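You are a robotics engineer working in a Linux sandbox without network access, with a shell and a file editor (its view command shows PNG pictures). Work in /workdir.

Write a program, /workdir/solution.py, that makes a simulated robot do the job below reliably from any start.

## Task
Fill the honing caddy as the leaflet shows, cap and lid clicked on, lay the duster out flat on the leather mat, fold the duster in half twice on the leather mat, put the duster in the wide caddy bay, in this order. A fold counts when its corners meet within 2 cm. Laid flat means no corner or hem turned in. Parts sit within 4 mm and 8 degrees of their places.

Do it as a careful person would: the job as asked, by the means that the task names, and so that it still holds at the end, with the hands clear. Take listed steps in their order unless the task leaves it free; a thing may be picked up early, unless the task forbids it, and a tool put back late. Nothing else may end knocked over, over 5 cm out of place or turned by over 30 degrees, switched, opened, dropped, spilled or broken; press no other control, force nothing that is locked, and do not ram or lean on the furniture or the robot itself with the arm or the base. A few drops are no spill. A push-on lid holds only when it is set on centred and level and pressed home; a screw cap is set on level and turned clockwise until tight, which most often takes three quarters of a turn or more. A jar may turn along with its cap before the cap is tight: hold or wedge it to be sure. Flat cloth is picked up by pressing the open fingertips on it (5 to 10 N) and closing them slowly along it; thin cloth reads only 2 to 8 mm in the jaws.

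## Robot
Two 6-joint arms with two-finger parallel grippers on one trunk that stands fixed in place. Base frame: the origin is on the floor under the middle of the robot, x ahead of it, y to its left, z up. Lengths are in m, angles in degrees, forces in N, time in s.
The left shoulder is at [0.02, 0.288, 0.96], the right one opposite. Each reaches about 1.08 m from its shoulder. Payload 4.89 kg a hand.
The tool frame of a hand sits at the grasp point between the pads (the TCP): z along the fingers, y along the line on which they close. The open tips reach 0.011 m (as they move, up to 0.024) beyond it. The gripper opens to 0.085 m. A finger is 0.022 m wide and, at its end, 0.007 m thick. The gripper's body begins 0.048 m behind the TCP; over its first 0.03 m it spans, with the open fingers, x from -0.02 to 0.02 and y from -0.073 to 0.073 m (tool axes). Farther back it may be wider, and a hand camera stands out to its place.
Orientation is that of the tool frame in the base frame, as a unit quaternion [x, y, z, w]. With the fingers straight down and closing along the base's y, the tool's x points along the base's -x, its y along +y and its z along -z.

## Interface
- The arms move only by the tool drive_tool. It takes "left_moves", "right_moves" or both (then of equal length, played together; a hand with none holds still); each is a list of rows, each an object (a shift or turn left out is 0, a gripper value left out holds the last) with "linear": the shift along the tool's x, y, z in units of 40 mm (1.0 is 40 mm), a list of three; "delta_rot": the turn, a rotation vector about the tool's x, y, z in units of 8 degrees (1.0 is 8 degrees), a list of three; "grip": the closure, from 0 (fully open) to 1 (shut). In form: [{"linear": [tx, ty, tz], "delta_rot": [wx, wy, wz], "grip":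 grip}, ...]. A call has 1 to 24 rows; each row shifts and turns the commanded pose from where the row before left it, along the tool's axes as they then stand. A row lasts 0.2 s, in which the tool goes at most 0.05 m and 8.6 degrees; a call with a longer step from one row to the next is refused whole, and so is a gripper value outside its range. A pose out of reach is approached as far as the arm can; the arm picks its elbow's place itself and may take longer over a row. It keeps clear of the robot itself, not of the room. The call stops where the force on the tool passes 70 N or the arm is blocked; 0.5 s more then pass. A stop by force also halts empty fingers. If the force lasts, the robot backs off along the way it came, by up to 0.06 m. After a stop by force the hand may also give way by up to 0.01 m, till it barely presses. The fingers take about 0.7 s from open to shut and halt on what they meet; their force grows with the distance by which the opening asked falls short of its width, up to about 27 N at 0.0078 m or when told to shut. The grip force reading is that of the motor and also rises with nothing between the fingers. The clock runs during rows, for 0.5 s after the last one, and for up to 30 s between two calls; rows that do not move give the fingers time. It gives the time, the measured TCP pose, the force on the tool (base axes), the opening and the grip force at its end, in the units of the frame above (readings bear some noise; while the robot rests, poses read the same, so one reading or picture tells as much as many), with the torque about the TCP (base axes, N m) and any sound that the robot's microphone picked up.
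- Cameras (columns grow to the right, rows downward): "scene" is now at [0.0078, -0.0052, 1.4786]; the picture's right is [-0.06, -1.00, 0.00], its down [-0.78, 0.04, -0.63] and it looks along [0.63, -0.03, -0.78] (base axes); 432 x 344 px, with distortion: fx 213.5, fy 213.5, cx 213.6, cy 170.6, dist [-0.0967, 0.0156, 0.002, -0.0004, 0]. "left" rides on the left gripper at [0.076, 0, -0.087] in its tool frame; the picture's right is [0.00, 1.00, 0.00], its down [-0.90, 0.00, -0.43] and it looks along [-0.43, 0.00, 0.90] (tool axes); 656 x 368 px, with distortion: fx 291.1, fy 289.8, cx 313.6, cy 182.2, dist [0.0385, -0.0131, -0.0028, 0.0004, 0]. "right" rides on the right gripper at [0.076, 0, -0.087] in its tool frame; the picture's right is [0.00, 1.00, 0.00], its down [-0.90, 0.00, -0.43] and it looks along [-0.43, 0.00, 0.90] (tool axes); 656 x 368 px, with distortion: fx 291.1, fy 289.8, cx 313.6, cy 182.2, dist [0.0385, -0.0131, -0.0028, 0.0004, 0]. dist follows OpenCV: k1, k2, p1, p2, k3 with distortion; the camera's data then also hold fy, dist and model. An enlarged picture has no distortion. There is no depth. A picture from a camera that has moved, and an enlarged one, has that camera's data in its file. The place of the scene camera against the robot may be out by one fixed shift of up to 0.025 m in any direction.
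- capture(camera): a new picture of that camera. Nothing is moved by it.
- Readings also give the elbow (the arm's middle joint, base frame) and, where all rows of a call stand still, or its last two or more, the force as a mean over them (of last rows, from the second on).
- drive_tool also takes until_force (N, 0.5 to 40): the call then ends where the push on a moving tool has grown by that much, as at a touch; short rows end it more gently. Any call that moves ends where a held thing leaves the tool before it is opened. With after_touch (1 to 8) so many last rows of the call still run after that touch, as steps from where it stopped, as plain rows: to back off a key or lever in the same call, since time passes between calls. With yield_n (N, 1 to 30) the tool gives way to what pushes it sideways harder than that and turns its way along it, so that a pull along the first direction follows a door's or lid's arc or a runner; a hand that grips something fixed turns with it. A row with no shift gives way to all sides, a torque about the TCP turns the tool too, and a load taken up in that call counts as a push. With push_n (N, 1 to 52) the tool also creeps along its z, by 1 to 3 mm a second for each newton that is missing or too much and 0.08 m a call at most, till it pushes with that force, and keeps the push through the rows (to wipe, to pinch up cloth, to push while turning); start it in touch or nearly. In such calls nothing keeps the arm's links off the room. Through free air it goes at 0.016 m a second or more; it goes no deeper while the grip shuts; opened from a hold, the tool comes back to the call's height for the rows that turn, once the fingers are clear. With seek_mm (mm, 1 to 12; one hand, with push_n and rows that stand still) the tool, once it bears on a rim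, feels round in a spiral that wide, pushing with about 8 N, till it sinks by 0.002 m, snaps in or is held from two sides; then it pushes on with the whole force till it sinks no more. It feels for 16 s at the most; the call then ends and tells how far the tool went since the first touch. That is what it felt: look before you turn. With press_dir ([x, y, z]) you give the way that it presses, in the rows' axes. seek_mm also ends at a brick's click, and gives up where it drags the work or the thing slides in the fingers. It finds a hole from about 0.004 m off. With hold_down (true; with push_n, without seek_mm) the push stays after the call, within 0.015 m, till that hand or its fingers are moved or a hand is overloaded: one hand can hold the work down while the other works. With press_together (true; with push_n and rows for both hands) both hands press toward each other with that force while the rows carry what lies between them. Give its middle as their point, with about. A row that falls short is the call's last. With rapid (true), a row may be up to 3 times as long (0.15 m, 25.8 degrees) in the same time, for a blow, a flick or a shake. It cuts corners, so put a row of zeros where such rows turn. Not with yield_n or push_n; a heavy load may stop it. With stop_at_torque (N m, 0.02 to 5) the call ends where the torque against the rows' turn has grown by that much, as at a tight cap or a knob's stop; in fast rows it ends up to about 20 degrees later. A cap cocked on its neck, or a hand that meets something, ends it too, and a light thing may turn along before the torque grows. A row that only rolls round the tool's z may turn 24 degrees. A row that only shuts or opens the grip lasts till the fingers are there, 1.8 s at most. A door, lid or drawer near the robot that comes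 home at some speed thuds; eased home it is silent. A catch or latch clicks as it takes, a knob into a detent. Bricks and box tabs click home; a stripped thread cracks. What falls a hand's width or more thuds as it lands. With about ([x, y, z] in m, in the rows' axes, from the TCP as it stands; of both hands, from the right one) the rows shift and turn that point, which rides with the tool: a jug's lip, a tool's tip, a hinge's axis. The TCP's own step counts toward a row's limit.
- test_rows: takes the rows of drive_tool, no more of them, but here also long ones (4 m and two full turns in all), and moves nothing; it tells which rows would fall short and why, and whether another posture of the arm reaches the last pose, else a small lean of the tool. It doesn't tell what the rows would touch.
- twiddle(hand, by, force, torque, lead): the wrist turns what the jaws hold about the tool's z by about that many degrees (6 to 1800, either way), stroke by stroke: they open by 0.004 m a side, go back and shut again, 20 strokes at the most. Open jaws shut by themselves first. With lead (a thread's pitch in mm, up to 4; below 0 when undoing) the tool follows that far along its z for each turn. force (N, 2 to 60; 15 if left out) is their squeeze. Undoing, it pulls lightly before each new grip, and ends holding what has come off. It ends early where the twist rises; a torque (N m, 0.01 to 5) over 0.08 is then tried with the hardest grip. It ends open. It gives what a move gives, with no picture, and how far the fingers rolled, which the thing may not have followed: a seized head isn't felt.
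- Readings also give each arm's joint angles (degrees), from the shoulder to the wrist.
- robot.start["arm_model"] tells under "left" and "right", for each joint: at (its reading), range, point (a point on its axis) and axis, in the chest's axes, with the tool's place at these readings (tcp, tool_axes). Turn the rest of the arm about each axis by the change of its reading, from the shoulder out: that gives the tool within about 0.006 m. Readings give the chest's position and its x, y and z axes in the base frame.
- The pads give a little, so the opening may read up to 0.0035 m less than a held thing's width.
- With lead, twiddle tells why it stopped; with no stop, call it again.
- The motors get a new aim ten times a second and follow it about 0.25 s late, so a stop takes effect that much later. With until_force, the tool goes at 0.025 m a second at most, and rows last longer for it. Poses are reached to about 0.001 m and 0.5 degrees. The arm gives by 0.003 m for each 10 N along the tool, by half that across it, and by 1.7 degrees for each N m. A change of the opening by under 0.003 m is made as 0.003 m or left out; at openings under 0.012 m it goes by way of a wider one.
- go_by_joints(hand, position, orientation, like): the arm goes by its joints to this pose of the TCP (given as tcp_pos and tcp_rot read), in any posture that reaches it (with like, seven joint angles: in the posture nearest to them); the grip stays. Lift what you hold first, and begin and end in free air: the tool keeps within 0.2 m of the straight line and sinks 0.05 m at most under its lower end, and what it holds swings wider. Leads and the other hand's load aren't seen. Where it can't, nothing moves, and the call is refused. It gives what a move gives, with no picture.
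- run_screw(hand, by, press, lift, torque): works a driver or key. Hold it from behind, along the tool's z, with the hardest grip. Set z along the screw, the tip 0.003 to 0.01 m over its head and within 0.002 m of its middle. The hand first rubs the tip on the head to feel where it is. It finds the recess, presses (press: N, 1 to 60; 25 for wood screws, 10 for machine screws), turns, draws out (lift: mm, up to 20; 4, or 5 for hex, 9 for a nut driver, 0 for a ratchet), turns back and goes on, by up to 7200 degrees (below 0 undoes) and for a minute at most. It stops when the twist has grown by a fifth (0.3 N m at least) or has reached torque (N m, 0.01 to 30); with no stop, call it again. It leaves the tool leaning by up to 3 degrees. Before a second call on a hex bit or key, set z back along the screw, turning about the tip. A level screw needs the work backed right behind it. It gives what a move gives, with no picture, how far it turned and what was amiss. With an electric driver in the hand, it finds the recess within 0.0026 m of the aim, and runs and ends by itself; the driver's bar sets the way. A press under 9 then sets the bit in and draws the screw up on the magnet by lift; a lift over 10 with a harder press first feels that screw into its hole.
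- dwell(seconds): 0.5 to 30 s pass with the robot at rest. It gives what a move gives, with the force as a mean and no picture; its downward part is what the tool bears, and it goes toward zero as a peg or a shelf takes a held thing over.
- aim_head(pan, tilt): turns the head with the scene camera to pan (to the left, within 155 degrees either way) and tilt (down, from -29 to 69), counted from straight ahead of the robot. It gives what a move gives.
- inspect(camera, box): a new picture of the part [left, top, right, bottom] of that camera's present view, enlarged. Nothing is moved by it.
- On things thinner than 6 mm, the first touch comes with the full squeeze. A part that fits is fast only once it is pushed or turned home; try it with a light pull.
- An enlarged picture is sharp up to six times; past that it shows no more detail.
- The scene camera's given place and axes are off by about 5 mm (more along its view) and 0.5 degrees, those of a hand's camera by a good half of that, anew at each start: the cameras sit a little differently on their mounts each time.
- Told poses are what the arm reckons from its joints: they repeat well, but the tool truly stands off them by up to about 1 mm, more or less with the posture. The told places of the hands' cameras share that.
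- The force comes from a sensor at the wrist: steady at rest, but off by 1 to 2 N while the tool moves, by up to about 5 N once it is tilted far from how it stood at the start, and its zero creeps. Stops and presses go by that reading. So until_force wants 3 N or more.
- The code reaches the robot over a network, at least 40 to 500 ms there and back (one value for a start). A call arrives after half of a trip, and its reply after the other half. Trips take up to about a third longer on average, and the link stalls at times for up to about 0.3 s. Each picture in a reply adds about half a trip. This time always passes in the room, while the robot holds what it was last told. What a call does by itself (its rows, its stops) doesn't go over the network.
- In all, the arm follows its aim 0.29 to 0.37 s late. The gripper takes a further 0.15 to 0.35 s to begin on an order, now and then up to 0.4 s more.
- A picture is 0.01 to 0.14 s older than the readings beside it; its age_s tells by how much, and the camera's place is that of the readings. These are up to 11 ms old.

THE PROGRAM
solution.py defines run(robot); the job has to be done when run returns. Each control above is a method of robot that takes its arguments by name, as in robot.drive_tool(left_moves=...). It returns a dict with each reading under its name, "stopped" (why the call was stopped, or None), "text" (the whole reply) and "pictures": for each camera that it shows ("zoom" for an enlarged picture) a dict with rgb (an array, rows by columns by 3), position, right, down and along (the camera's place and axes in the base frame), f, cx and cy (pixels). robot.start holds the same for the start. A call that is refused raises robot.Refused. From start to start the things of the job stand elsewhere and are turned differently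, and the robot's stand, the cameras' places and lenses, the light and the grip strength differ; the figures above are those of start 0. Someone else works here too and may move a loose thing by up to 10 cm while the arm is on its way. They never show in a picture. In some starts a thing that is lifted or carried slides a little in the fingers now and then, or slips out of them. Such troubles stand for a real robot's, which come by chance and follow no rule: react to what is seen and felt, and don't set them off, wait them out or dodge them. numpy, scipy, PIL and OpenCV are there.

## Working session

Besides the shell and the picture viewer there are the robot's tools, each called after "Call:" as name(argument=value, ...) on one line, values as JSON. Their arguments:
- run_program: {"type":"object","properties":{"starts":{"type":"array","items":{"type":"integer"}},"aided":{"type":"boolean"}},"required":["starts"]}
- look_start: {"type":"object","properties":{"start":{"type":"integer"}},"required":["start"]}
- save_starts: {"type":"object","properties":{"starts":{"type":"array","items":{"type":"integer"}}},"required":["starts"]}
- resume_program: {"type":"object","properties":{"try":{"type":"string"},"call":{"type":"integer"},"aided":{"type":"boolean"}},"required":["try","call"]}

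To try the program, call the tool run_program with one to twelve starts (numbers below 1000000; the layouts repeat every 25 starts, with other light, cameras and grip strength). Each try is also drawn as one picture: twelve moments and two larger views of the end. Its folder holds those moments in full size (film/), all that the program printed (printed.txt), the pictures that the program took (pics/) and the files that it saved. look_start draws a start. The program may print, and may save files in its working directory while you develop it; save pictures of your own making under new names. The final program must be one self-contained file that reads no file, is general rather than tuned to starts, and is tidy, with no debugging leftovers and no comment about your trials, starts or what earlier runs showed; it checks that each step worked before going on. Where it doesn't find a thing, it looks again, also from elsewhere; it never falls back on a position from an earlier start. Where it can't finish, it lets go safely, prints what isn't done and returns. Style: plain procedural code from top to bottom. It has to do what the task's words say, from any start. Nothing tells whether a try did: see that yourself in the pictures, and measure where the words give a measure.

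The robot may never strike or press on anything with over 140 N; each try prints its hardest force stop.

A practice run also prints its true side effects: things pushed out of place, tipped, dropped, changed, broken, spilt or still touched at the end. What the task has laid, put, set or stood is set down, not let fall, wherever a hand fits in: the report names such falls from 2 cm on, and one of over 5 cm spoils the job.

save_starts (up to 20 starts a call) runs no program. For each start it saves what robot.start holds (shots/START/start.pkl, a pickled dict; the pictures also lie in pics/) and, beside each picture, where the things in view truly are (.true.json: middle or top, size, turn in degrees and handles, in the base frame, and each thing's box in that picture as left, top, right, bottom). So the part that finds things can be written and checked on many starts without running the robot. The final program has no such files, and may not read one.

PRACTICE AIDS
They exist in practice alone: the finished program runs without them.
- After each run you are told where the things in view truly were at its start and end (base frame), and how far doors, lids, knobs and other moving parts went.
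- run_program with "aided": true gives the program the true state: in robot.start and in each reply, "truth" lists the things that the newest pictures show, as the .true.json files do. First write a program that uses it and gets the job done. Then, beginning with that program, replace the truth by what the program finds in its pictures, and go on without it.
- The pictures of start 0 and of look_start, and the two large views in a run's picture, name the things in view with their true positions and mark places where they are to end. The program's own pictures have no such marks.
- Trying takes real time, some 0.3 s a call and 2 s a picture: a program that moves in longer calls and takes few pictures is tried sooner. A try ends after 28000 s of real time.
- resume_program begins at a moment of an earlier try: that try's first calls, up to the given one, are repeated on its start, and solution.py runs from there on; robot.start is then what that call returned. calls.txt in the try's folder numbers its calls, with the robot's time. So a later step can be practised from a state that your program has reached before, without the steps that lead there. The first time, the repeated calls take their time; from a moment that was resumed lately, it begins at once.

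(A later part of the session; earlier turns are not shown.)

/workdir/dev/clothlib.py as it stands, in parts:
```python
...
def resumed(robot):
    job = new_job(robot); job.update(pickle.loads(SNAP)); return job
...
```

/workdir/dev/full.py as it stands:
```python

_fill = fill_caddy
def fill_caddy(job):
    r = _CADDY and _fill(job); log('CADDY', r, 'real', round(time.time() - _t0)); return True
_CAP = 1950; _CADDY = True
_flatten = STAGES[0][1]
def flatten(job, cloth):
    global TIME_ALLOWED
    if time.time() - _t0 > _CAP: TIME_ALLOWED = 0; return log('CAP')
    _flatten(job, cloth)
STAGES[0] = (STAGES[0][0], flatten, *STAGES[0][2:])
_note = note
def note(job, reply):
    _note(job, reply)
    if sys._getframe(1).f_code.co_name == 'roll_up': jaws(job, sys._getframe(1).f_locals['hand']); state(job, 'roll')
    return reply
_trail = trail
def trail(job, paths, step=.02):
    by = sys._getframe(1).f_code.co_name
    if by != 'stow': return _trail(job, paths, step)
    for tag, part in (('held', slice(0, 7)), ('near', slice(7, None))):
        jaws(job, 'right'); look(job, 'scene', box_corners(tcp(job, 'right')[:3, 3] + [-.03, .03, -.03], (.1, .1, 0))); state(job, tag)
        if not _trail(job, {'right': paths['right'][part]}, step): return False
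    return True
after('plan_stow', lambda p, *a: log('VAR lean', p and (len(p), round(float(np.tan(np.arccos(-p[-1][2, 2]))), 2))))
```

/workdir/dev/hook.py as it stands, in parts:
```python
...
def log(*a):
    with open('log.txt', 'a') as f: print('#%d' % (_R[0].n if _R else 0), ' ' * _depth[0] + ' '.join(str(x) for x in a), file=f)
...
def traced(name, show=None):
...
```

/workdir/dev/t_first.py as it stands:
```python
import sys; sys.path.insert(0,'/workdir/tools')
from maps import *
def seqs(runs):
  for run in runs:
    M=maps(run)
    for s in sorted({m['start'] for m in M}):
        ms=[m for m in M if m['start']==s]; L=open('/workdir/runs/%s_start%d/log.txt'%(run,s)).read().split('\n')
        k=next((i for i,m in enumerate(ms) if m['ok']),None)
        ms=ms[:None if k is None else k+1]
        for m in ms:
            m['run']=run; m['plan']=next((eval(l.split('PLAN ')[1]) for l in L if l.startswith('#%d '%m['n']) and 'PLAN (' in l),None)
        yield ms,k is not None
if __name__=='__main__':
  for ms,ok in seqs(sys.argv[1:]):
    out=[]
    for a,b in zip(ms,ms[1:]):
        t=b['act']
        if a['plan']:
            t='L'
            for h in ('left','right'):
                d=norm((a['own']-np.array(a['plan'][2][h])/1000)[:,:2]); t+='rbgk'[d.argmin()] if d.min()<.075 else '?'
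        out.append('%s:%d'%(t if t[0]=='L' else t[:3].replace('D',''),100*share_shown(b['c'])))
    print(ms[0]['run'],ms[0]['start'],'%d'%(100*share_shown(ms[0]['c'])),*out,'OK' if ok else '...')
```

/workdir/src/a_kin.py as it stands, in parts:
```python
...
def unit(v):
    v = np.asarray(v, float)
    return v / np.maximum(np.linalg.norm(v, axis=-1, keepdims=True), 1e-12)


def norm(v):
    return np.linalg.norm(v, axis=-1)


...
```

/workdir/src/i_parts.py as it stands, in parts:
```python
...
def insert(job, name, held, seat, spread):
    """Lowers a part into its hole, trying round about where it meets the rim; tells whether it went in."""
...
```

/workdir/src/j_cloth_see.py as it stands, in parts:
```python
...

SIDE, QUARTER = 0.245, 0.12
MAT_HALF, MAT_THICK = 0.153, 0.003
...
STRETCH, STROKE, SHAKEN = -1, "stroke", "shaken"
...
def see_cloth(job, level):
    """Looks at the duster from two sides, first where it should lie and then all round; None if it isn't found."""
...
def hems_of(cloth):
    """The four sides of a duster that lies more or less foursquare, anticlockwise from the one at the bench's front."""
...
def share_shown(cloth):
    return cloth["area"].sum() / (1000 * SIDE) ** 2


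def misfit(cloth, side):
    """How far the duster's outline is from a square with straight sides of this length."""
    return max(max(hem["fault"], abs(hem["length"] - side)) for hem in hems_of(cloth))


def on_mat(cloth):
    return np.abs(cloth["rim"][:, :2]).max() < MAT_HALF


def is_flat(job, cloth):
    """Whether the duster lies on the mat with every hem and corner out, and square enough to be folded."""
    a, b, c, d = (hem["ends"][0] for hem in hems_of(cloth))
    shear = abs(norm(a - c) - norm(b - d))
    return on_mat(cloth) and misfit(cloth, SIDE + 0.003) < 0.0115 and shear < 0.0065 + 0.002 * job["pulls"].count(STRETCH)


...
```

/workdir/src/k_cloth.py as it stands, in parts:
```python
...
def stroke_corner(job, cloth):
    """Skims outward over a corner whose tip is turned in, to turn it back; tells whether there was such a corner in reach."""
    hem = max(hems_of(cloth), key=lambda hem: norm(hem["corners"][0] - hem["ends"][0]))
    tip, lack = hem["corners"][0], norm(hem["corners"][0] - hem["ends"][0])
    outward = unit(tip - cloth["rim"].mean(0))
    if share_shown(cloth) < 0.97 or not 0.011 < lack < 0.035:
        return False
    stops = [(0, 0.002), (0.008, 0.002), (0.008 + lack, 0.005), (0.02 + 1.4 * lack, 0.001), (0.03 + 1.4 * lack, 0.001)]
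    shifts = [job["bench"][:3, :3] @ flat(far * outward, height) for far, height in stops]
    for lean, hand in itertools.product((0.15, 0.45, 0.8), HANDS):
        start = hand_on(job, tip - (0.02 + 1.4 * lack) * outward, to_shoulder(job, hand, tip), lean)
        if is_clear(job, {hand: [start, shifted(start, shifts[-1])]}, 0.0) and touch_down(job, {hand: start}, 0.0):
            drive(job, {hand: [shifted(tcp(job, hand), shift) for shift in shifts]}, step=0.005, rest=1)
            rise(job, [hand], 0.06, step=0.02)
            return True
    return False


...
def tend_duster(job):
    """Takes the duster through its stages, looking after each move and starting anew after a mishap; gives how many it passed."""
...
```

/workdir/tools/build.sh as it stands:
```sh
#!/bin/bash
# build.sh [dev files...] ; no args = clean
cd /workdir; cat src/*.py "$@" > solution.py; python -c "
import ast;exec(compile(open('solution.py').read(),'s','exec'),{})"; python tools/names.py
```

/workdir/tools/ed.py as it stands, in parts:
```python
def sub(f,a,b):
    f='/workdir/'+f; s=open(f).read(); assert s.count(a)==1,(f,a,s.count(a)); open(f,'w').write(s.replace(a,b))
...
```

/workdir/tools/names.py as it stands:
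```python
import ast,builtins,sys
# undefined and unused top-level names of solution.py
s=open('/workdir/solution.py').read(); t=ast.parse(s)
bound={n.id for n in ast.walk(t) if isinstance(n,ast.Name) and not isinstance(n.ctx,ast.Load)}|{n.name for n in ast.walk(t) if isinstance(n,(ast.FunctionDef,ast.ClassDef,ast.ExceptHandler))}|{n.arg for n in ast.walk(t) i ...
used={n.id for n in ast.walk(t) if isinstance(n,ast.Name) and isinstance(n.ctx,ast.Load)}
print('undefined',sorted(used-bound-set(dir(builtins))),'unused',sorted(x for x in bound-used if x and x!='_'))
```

```bash
cd /workdir && python3 - <<'EOF'
import sys; sys.path.insert(0,'tools')
from ed import sub
sub('src/k_cloth.py','''    hem = max(hems_of(cloth), key=lambda hem: norm(hem["corners"][0] - hem["ends"][0]))
    tip, lack = hem["corners"][0], norm(hem["corners"][0] - hem["ends"][0])
    outward = unit(tip - cloth["rim"].mean(0))
    if share_shown(cloth) < 0.97 or not 0.011 < lack < 0.035:''','''    lack, tip = bluntest_corner(cloth)
    outward = unit(tip - cloth["rim"].mean(0))
    if share_shown(cloth) < 0.97 or not SHARP < lack < 0.035:''')
sub('src/j_cloth_see.py','SIDE, QUARTER = 0.245, 0.12','SIDE, QUARTER, SHARP = 0.245, 0.12, 0.0085')
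sub('src/j_cloth_see.py','''def on_mat(cloth):''','''def bluntest_corner(cloth):
    """How much the worst corner lacks of its tip, and where that tip belongs."""
    return max(((norm(hem["corners"][0] - hem["ends"][0]), hem["corners"][0]) for hem in hems_of(cloth)), key=lambda corner: corner[0])


def on_mat(cloth):''')
sub('src/j_cloth_see.py','''    return on_mat(cloth) and misfit(cloth, SIDE + 0.003) < 0.0115 and shear < 0.0065 + 0.002 * job["pulls"].count(STRETCH)''','''    return (on_mat(cloth) and misfit(cloth, SIDE + 0.003) < 0.0115 and shear < 0.0065 + 0.002 * job["pulls"].count(STRETCH)
            and (bluntest_corner(cloth)[0] <= SHARP or STROKE in job["pulls"]))''')
EOF
python3 tools/snap.py 059_start171 378
cat > dev/x1.py <<'EOF'
traced('stroke_corner')
def experiment(robot):
    job = resumed(robot); job['pulls'] = [1]
    global TIME_ALLOWED
    TIME_ALLOWED = job['now']['time'] + 75
    log('DONE', tend_duster(job)); see_cloth(job, .003)
EOF
tools/build.sh dev/hook.py dev/clothlib.py dev/snap.py dev/x1.py
```

```text
378 ['things', 'seated', 'heap', 'paint', 'pulls', 'lays', 'chance', 'mount error', 'head', 'bench', 'cloth near']
undefined [] unused ['U', 'V', '__getattr__', '__init__', 'experiment', 'see']
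```

Call:
resume_program(try="059_start171", call=378, aided=true)

```text
start 171: the program ran to its end; ended at 789 s after 59 calls; force stops 0; side effects: none; picture: runs/062_start171/film.png
truly, at the start (base frame, m): honing caddy middle [0.913, -0.161, 0.755], turned -49.0 degrees; coarse bench stone middle [0.823, -0.306, 0.761], turned -58.0 degrees; coarse slip stone middle [0.905, -0.4, 0.746], turned 27.0 degrees; medium bench stone middle [0.69, -0.165, 0.761], turned 136.0 degrees; medium slip stone middle [0.735, -0.292, 0.746], turned 0.0 degrees; fine bench stone middle [0.913, -0.502, 0.761], turned -42.0 degrees; fine slip stone middle [0.661, -0.23, 0.746], turned 0.0 degrees; brass wire brush middle [0.963, -0.44, 0.746], turned -127.0 degrees; honing oil bottle middle [1.136, -0.364, 0.79], turned 115.0 degrees; polishing paste pot middle [1.067, -0.464, 0.764], turned 77.0 degrees; nozzle cap middle [0.444, -0.045, 0.754], turned 63.0 degrees; paste pot lid middle [0.619, -0.1, 0.746], turned 143.0 degrees; duster middle [0.48, 0.039, 0.753], its own corners [[0.59, 0.007, 0.756], [0.534, -0.037, 0.743], [0.37, 0.089, 0.742], [0.54, 0.102, 0.741]], 39% lying open; leather mat top [0.721, 0.162, 0.743], turned -45.0 degrees; wide caddy bay top [0.865, -0.106, 0.748], turned -49.0 degrees
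truly, at the end (base frame, m): honing caddy middle [0.881, -0.183, 0.755], turned -65.0 degrees; coarse bench stone middle [0.901, -0.281, 0.769], turned -64.0 degrees; coarse slip stone middle [0.914, -0.214, 0.785], turned -64.0 degrees; medium bench stone middle [0.874, -0.294, 0.769], turned 115.0 degrees; medium slip stone middle [0.93, -0.247, 0.785], turned 26.0 degrees; fine bench stone middle [0.844, -0.308, 0.769], turned -65.0 degrees; fine slip stone middle [0.947, -0.28, 0.785], turned 26.0 degrees; brass wire brush middle [0.962, -0.314, 0.802], turned 26.0 degrees; honing oil bottle middle [0.97, -0.203, 0.798], turned 127.0 degrees; polishing paste pot middle [1.002, -0.27, 0.772], turned 60.0 degrees; nozzle cap middle [0.97, -0.203, 0.842], turned -3.0 degrees; paste pot lid middle [1.002, -0.27, 0.795], turned 167.0 degrees; duster middle [0.721, 0.159, 0.745], its own corners [[0.674, 0.032, 0.744], [0.845, 0.209, 0.746], [0.846, 0.207, 0.746], [0.672, 0.038, 0.757]], 51% lying open; leather mat top [0.721, 0.162, 0.743], turned -45.0 degrees; wide caddy bay top [0.849, -0.117, 0.748], turned -65.0 degrees
calls 55 real 2028 cpu 5
```

```bash
cd /workdir && cat runs/062*/log.txt | cut -c1-200 | head -60
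```

```text
#1 . 689.3 {'rapid': True} r4 [ 701.9   52.5 1061.3] F[-0.1  0.2  0.4] g84.8/0.1 
#3 . 691.1 {'rapid': True} r4 [ 643.3  164.1 1064.3] F[-0.7 -0.2 -0.3] g84.8/0.1 
#4 CLOTH seen [[-108,-119,10],[-88,120,4],[158,102,4],[125,-130,14]] sides [240 247 235 233] 1.0 top 11.0 real 1758
#4 SEEN area 1.01 245/11 246/15 245/5 243/4 XY [240 247 235 233 346 328] 3D 346
#4 > stroke_corner
#5  . 694.0 {'rapid': True} r5 [728.3   9.6 839.3] F[-0.8  0.2 -0.4] g0.0/15.7 
#6  . 695.7 {} r5 [727.7   9.4 783.4] F[-1.  0.  0.] g0.0/16.5 
#7  . 697.6 {'until_force': 5} r5 [728.2   9.6 769.7] F[-0.7 -0.2  0.5] g0.0/16.0 !! stopped in row 5 (right hand): touch
#8  . 701.0 {} r13 [723.6 -40.3 769.9] F[-0.4  0.1 -0.5] g0.0/16.5 
#9  . 702.5 {} r4 [723.5 -40.1 830. ] F[-1.1  0.1 -0.8] g0.0/16.3 
#9 < stroke_corner True 
#10 . 704.5 {'rapid': True} r6 [ 714.7   40.1 1064. ] F[-0.2  0.3  0.2] g85.3/0.0 
#12 . 706.3 {'rapid': True} r4 [ 655.8  154.2 1067. ] F[-1.5 -0.3 -0.6] g85.3/0.0 
#13 CLOTH seen [[-108,-119,10],[-88,120,4],[158,102,4],[131,-139,14]] sides [240 247 244 240] 1.0 top 12.0 real 1793
#13 SEEN area 1.01 246/6 247/6 245/5 243/5 XY [240 247 243 240 346 339] 3D 346
#13 DRAW -u35
#14 . 709.1 {'rapid': True} r5 [587.1 158.9 838.3] F[ 0.   0.2 -0.5] g0.0/20.0 
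#15 . 711.5 {'rapid': True} l8 [751.6 287.5 839. ] F[-0.3  1.  -0.4] g0.0/20.0 
#16 . 713.3 {} l5 [751.8 287.9 784.1] F[-0.2  0.7 -0.2] g0.0/20.2 r5 [587.2 159.5 784.1] F[-0.2 -0.4 -0.1] g0.0/20.1 
#17 . 715.2 {'until_force': 5} r5 [587.4 159.5 769.6] F[-0.6  0.1  0.8] g0.0/20.0 !! stopped in row 5 (right hand): touch
#18 . 717.2 {'until_force': 5} l5 [751.8 287.7 768.9] F[-0.3  0.7  0.7] g0.0/20.1 !! stopped in row 5 (left hand): touch
#19 . 718.9 {'push_n': 6} l5 [738.1 303.9 768.8] F[ 3.6 -4.1  8.4] g0.0/20.5 r5 [573.6 163.5 769.4] F[ 3.6 -1.4  6.5] g0.0/20.2 
#20 . 720.3 {} l3 [736.5 305.3 823.8] F[-0.5  0.9 -0.6] g0.0/20.1 r3 [572.  164.4 825.9] F[-0.2 -0.4 -0.7] g0.0/20.2 
#21 . 722.5 {'rapid': True} l7 [ 330.3  359.  1029.8] F[-0.4  0.2 -0.5] g29.9/0.1 
#22 . 724.4 {'rapid': True} r6 [ 717.2   42.9 1065.2] F[-0.4  0.  -0.3] g84.8/0.0 
#24 . 726.2 {'rapid': True} r4 [ 628.9  132.5 1063. ] F[-1.  -0.1 -0.9] g84.8/0.0 
#25 CLOTH seen [[-118,-127,8],[-110,120,4],[138,113,4],[123,-129,14]] sides [248 248 243 241] 1.0 top 12.0 real 1839
#25 SEEN area 1.02 246/6 244/6 247/5 247/3 XY [248 248 243 241 351 341] 3D 351
#25 DRAW S295:8
#26 . 728.4 {'rapid': True} r5 [725.4   7.5 839.4] F[-1.  -0.1 -0.1] g0.0/20.3 
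#27 . 730.6 {'rapid': True} l7 [737.8 302.9 839.6] F[-0.4  0.6 -0.3] g0.0/20.2 
#28 . 732.4 {} l5 [736.4 302.7 784. ] F[-0.1  0.7  0.1] g0.0/20.3 r5 [725.1   7.9 784.2] F[-0.6 -0.3 -0.1] g0.0/20.4 
#29 . 734.3 {'until_force': 5} r5 [724.9   8.5 769.6] F[-1.1 -1.   0.9] g0.0/20.3 !! stopped in row 5 (right hand): touch
#30 . 736.2 {'until_force': 5} l5 [737.3 302.7 768.6] F[0.2 0.6 0.4] g0.0/20.9 !! stopped in row 5 (left hand): touch
#31 . 737.8 {'push_n': 6} l4 [737.5 309.7 768.6] F[ 0.3 -4.1  6.1] g0.0/20.6 r4 [724.9   2.6 769.7] F[-0.1  5.4  7.1] g0.0/20.3 
#32 . 739.3 {} l4 [738.  311.4 825.2] F[-0.2  0.6 -0.5] g0.0/21.0 r4 [725.7   0.3 826.2] F[-0.7 -0.3 -0.8] g0.0/19.9 
#33 . 741.6 {'rapid': True} l7 [ 330.4  358.  1031.2] F[-0.1  0.2  0.1] g29.9/0.2 
#34 . 743.6 {'rapid': True} r6 [ 712.2   58.2 1062.1] F[ 0.  -0.2  0.6] g85.3/0.0 
#36 . 745.4 {'rapid': True} r4 [ 623.9  146.4 1059.6] F[-0.5  0.1 -1.2] g85.3/0.0 
#37 CLOTH seen [[-116,-123,8],[-111,121,4],[134,111,4],[123,-131,14]] sides [244 245 242 238] 0.99 top 12.0 real 1881
#37 SEEN area 1.00 244/6 242/6 243/6 244/3 XY [244 245 242 238 342 343] 3D 343
#37 STAGE laid flat
#37 > fold_once
#38  . 747.3 {'rapid': True} r4 [647.6  77.6 835.5] F[-1.  -0.5 -0.1] g42.1/0.0 
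#39  . 750.5 {'rapid': True} l11 [804.7 226.6 837.7] F[-0.1  0.3  0.1] g42.1/0.1 
#40  . 752.2 {} l5 [803.8 227.9 780.5] F[0.1 0.1 0.2] g42.1/0.0 r5 [646.5  77.5 780.7] F[-0.8  0.5  0. ] g42.1/0.1 
#41  . 754.1 {'until_force': 5} r5 [647.4  77.9 766.9] F[-1.3 -0.5  1.2] g42.1/0.0 !! stopped in row 5 (right hand): touch
#42  . 756.0 {'until_force': 5} l5 [804.1 227.7 766. ] F[-0.5  0.4  0.9] g42.1/0.3 !! stopped in row 5 (left hand): touch
#43  . 757.6 {'push_n': 8} l4 [804.2 227.6 765.7] F[-2.1  0.7  8. ] g42.4/1.0 r4 [647.4  77.9 766.6] F[-2.4 -1.5  8. ] g42.4/0.5 
#44  . 765.3 {'push_n': 8} l8 [804.4 227.5 767.7] F[1.6 0.7 7.6] g2.3/2.7 r8 [648.4  78.2 768.6] F[ 0.1 -1.1  7. ] g2.9/3.4 
#45  . 767.4 {} l4 [803.9 227.7 771.1] F[-0.5  0.4 -0.4] g2.3/3.0 r4 [647.   78.  772.2] F[-0.5 -0.6 -0.3] g2.1/25.3 
#45  PINCH ok r2.1/25N l2.3/3N
#46  . 773.0 {} l24 [828.  207.  852.2] F[-0.4  1.6 -0.9] g2.3/2.6 r24 [675.9  54.9 851.5] F[-1.9  0.1 -1.8] g2.1/24.6 
#47  . 775.9 {} l11 [747.6 287.2 768.5] F[-0.3  2.4 -0.6] g2.3/2.3 r11 [596.3 134.4 768.6] F[-1.7  0.2 -2.3] g2.1/24.7 
#48  CLOTH down [[58,-125,4],[54,121,6],[56,120,6],[51,-122,18]] sides [246   2 242  16] 0.51 top 20.0 real 1999
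#49  . 777.9 {} l5 [754.7 280.4 780. ] F[-0.9  2.6 -1.4] g30.4/0.1 r5 [602.7 128.1 779.8] F[-2.   0.2 -3.6] g29.9/0.0 
#50  . 780.2 {} l8 [722.8 311.2 840.2] F[-0.3  2.4 -1. ] g30.4/0.1 r8 [571.4 158.2 840. ] F[-1.4  0.3 -3.4] g29.9/0.1 
#50 < fold_once None 
#50 DONE 1
#51 . 784.7 {'rapid': True} l15 [ 329.9  358.  1029. ] F[-0.1  0.4 -0.5] g30.4/0.0 
```

```bash
cd /workdir; cat tools/lays.py; python3 dev/t_first.py 051 056 057 058 059 2>&1 | cut -c1-200
```

```text
import sys; sys.path.insert(0,'/workdir/tools')
from maps import *
# lays.py RUN px cols starts : top views of the flatten sequence with the next pinch places
run,px,cols=sys.argv[1],int(sys.argv[2]),int(sys.argv[3]); M=maps(run); ims=[]; R=.19
for s in sys.argv[4:]:
    d='/workdir/runs/%s_start%s'%(run,s); V=load(d); L=open(d+'/log.txt').read().split('\n'); row=[]
    for m in [m for m in M if m['start']==int(s)][:cols]:
        v=[v for v in V if v['n']<=m['n']][-1]; c=m['c']; mid=(c['rim'].min(0)+c['rim'].max(0))/2
        g=np.linspace(-R,R,px); grid=mid+flat(np.dstack(np.meshgrid(g,-g)))
        im=sample(cv2.GaussianBlur(v['rgb'],(0,0),1).astype(np.float32),project(v,apply(m['job']['bench'],grid))); im=np.ascontiguousarray(np.clip(im*225/np.percentile(im[...,0],96),0,255).astype(np.uint8)[:,:,::-1])
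        P=lambda p:tuple((((p-mid)[:2]*[1,-1]/R/2+.5)*px).astype(int))
        for j,p in enumerate(m['own']): cv2.circle(im,P(p),3,[(0,0,255),(255,0,0),(0,160,0),(0,0,0)][j],-1)
        for l in L:
            if l.startswith('#%d '%m['n']) and 'PLAN (' in l:
                pl=eval(l.split('PLAN ')[1])
                for h,p in pl[2].items(): cv2.circle(im,P(np.array(p)/1000),7,(255,255,255) if h=='left' else (255,255,0),1)
        cv2.putText(im,'%d #%d %s %.2f'%(m['start'],m['n'],m['act'],share_shown(c)),(2,11),0,.42,(255,255,255),1); row.append(im)
    ims+=row+[0*row[0]]*(cols-len(row))
sheet(ims,cols)
051 73 33 Lkg:51 Lrb:54 Lkr:86 -u:95 +u:97 +u:91 +v:96 +u:99 S2:100 OK
051 74 36 Lkg:65 Lrb:68 Lkg:75 -v:86 +u:93 -v:98 +v:101 +v:100 OK
051 75 37 Lkb:47 Lgk:92 -u:101 +u:101 OK
051 76 39 Lbg:45 Lkg:53 Lrb:57 Lkr:73 Lbr:69 Lbg:76 -v:98 -u:98 +v:99 +u:101 +v:98 -u:101 +u:101 OK
051 78 37 Lkb:45 Lgk:81 -u:99 +u:101 OK
051 79 35 Lkr:67 Lgk:84 +v:92 -u:100 +u:102 OK
051 80 32 Lk?:69 Lrb:77 -u:100 +u:102 OK
051 81 42 Lkr:62 Lkr:59 Lgk:85 -u:96 +u:95 -u:100 +u:101 OK
051 82 38 Lkb:53 Lgk:87 -u:100 +u:101 OK
051 83 41 Lkr:63 Lgb:70 +u:76 Lkr:92 -u:100 OK
051 84 39 Lkr:75 -u:84 -u:84 Lgk:91 -u:101 +u:102 OK
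051 85 43 Lkr:57 Lgr:42 Lgk:73 -v:93 +v:93 -u:97 Lbr:33 Lgk:54 Lbk:69 Lgr:58 Lgk:89 -u:100 +u:102 OK
056 110 44 Lkr:54 Lkb:66 Lkb:79 -u:96 +u:100 +v:99 S2:97 +v:97 -v:100 +u:100 S2:99 S2:100 OK
056 111 40 Lkg:71 +u:93 +v:99 -v:101 -u:101 OK
056 112 33 Lkr:16 Lgb:18 Lrb:40 Lgk:42 Lrb:21 Lrk:15 Lrk:21 Lrg:22 Lkk:22 Lgg:27 ...
056 113 34 Lgr:30 Lkg:21 Lkg:38 Lrk:51 Lgk:51 Lgk:29 Lbk:34 Lgr:61 Lgk:66 Lbk:54 ...
056 114 31 Lkr:64 Lgk:82 -u:100 +u:102 OK
056 115 44 Lkr:37 Lkr:25 Lkg:43 Lkr:39 Lkb:35 Lgr:22 Lgr:26 Lrb:23 Lbg:36 Lgk:29 Lrb:27 ...
056 116 37 Lkr:68 Lgb:40 Lgk:26 Lrg:34 Lbk:22 Lbg:28 Lrg:23 Lbg:30 Lrk:80 +v:87 -u:94 +u:101 OK
056 117 43 Lkg:75 +v:83 +v:85 +v:85 L?g:90 +u:102 -u:102 OK
056 118 36 Lkb:35 Lbk:56 Lgk:32 Lgk:48 Lrg:47 Lkg:20 Lkb:55 Lkb:39 Lgb:27 Lkr:16 Lbg:16 Lbr:16 Lbg:16 Lbr:16 Lbr:16 Lbr:16 Lbg:16 ...
056 119 44 Lkr:67 Lgb:83 +u:101 +v:101 OK
056 120 40 Lkg:88 +u:102 OK
056 121 35 Lgr:39 Lgb:65 Lrb:26 Lbg:25 Lkg:28 Lkb:29 Lkg:32 Lkb:24 Lrg:14 Lrb:21 Lrr:24 ...
057 122 39 Lkg:68 Lrb:86 -u:100 +u:103 OK
057 123 33 Lkg:51 Lgb:65 Lkb:98 -u:100 OK
057 125 37 Lkb:56 Lgk:87 -u:100 OK
057 126 36 Lkb:44 Lgk:74 -v:83 Lbr:86 -v:96 Lgk:98 -u:100 +u:103 S2:101 OK
057 127 30 Lgr:37 Lgr:61 Lgk:76 +v:96 +u:98 -v:100 -v:100 +u:100 Lrk:88 +u:98 -u:101 -v:101 -u:99 +u:101 -u:100 -v:100 Lbg:78 -u:97 -v:98 Lrb:78 -u:97 +v:99 +u:102 -v:103 -v:102 +u:102 OK
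057 128 37 Lkb:47 Lgk:91 -u:95 +u:101 OK
057 129 35 Lkr:68 Lbr:79 +u:91 +v:94 +v:99 -v:99 +u:99 -u:101 OK
057 130 32 Lkg:73 +u:91 +v:97 -u:100 Lrb:97 -v:101 +v:103 OK
057 131 42 Lkg:68 Lkr:78 -v:90 -u:97 +v:94 +v:95 Lkr:89 -u:99 +u:102 OK
057 132 38 Lkg:77 +u:92 +v:97 S2:83 Lrb:89 +v:98 -v:100 +u:99 +v:99 -v:99 +v:101 -v:100 +u:100 -u:101 Lk?:95 +u:100 S2:100 S2:100 OK
057 133 41 Lkr:48 Lbr:66 Lgk:86 -u:100 +u:102 OK
058 102 30 Lgr:40 Lkb:45 Lgk:73 -u:82 +u:99 ...
058 122 39 Lkg:77 +u:86 +u:89 Lrb:88 -u:100 +u:102 +v:102 -v:102 OK
058 123 33 Lkg:64 Lrb:68 Lkg:78 +v:83 +u:97 S2:100 S2:96 -u:101 ...
058 125 37 Lkb:50 Lgk:86 -v:98 +v:101 S2:101 OK
058 128 37 Lkb:51 Lgk:80 -u:98 -v:99 +u:101 +v:102 OK
058 129 35 Lkr:76 Lbr:89 +u:98 Lgk:91 -u:100 +u:101 OK
058 130 32 Lk?:51 Lrb:69 Lkr:69 Lkr:96 -u:99 +u:96 +v:96 -u:100 +u:101 OK
058 133 41 Lkr:72 Lbr:92 +u:100 +u:99 +u:100 Lgk:81 -u:100 +u:102 OK
058 134 39 Lkr:80 -u:98 +u:102 OK
058 135 43 Lkr:61 Lgb:69 Lkb:83 Lbr:71 +u:88 +v:92 ...
058 136 40 Lkg:89 +u:100 OK
058 137 33 Lkr:68 Lgb:60 Lkb:93 -u:101 +v:102 OK
059 151 43 L?g:74 +u:91 +v:98 -u:100 OK
059 152 30 Lgr:39 Lkb:41 Lgb:29 L?b:45 Lkr:62 ...
059 163 34 Lgr:27 sha:34 Lgb:50 Lgb:48 Lkb:53 ...
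059 164 31 Lkr:53 Lgb:59 Lkb:72 Lgb:93 +u:100 -u:100 OK
059 165 44 Lkr:63 Lgb:79 Lbr:79 Lbg:69 Lrb:57 ...
059 166 37 Lkr:69 Lgb:87 Lgb:90 +u:101 +v:101 -u:101 OK
059 167 43 Lkg:83 +v:93 +u:100 S3:101 OK
059 168 36 Lkb:49 Lgk:77 -u:98 +u:99 -u:100 OK
059 169 44 Lkr:67 Lgb:84 +u:101 -u:102 OK
059 170 40 Lkg:79 +u:100 -u:100 OK
059 171 35 Lgr:35 Lgb:64 Lb?:82 +u:100 +v:101 -u:102 +v:99 -u:98 +u:99 -u:99 +u:101 -v:100 ...
059 174 36 Lkg:68 Lrb:81 -u:100 +u:102 +v:102 S2:102 OK
```

```bash
cd /workdir && sed -i 's/_CAP = 1950/_CAP = 2200/' dev/full.py && echo "traced('stroke_corner', lambda r, *a: r)" >> dev/full.py && tools/build.sh dev/hook.py dev/clothlib.py dev/full.py
```

```text
undefined ['SNAP'] unused ['U', 'V', '__getattr__', '__init__', 'resumed', 'see']
```

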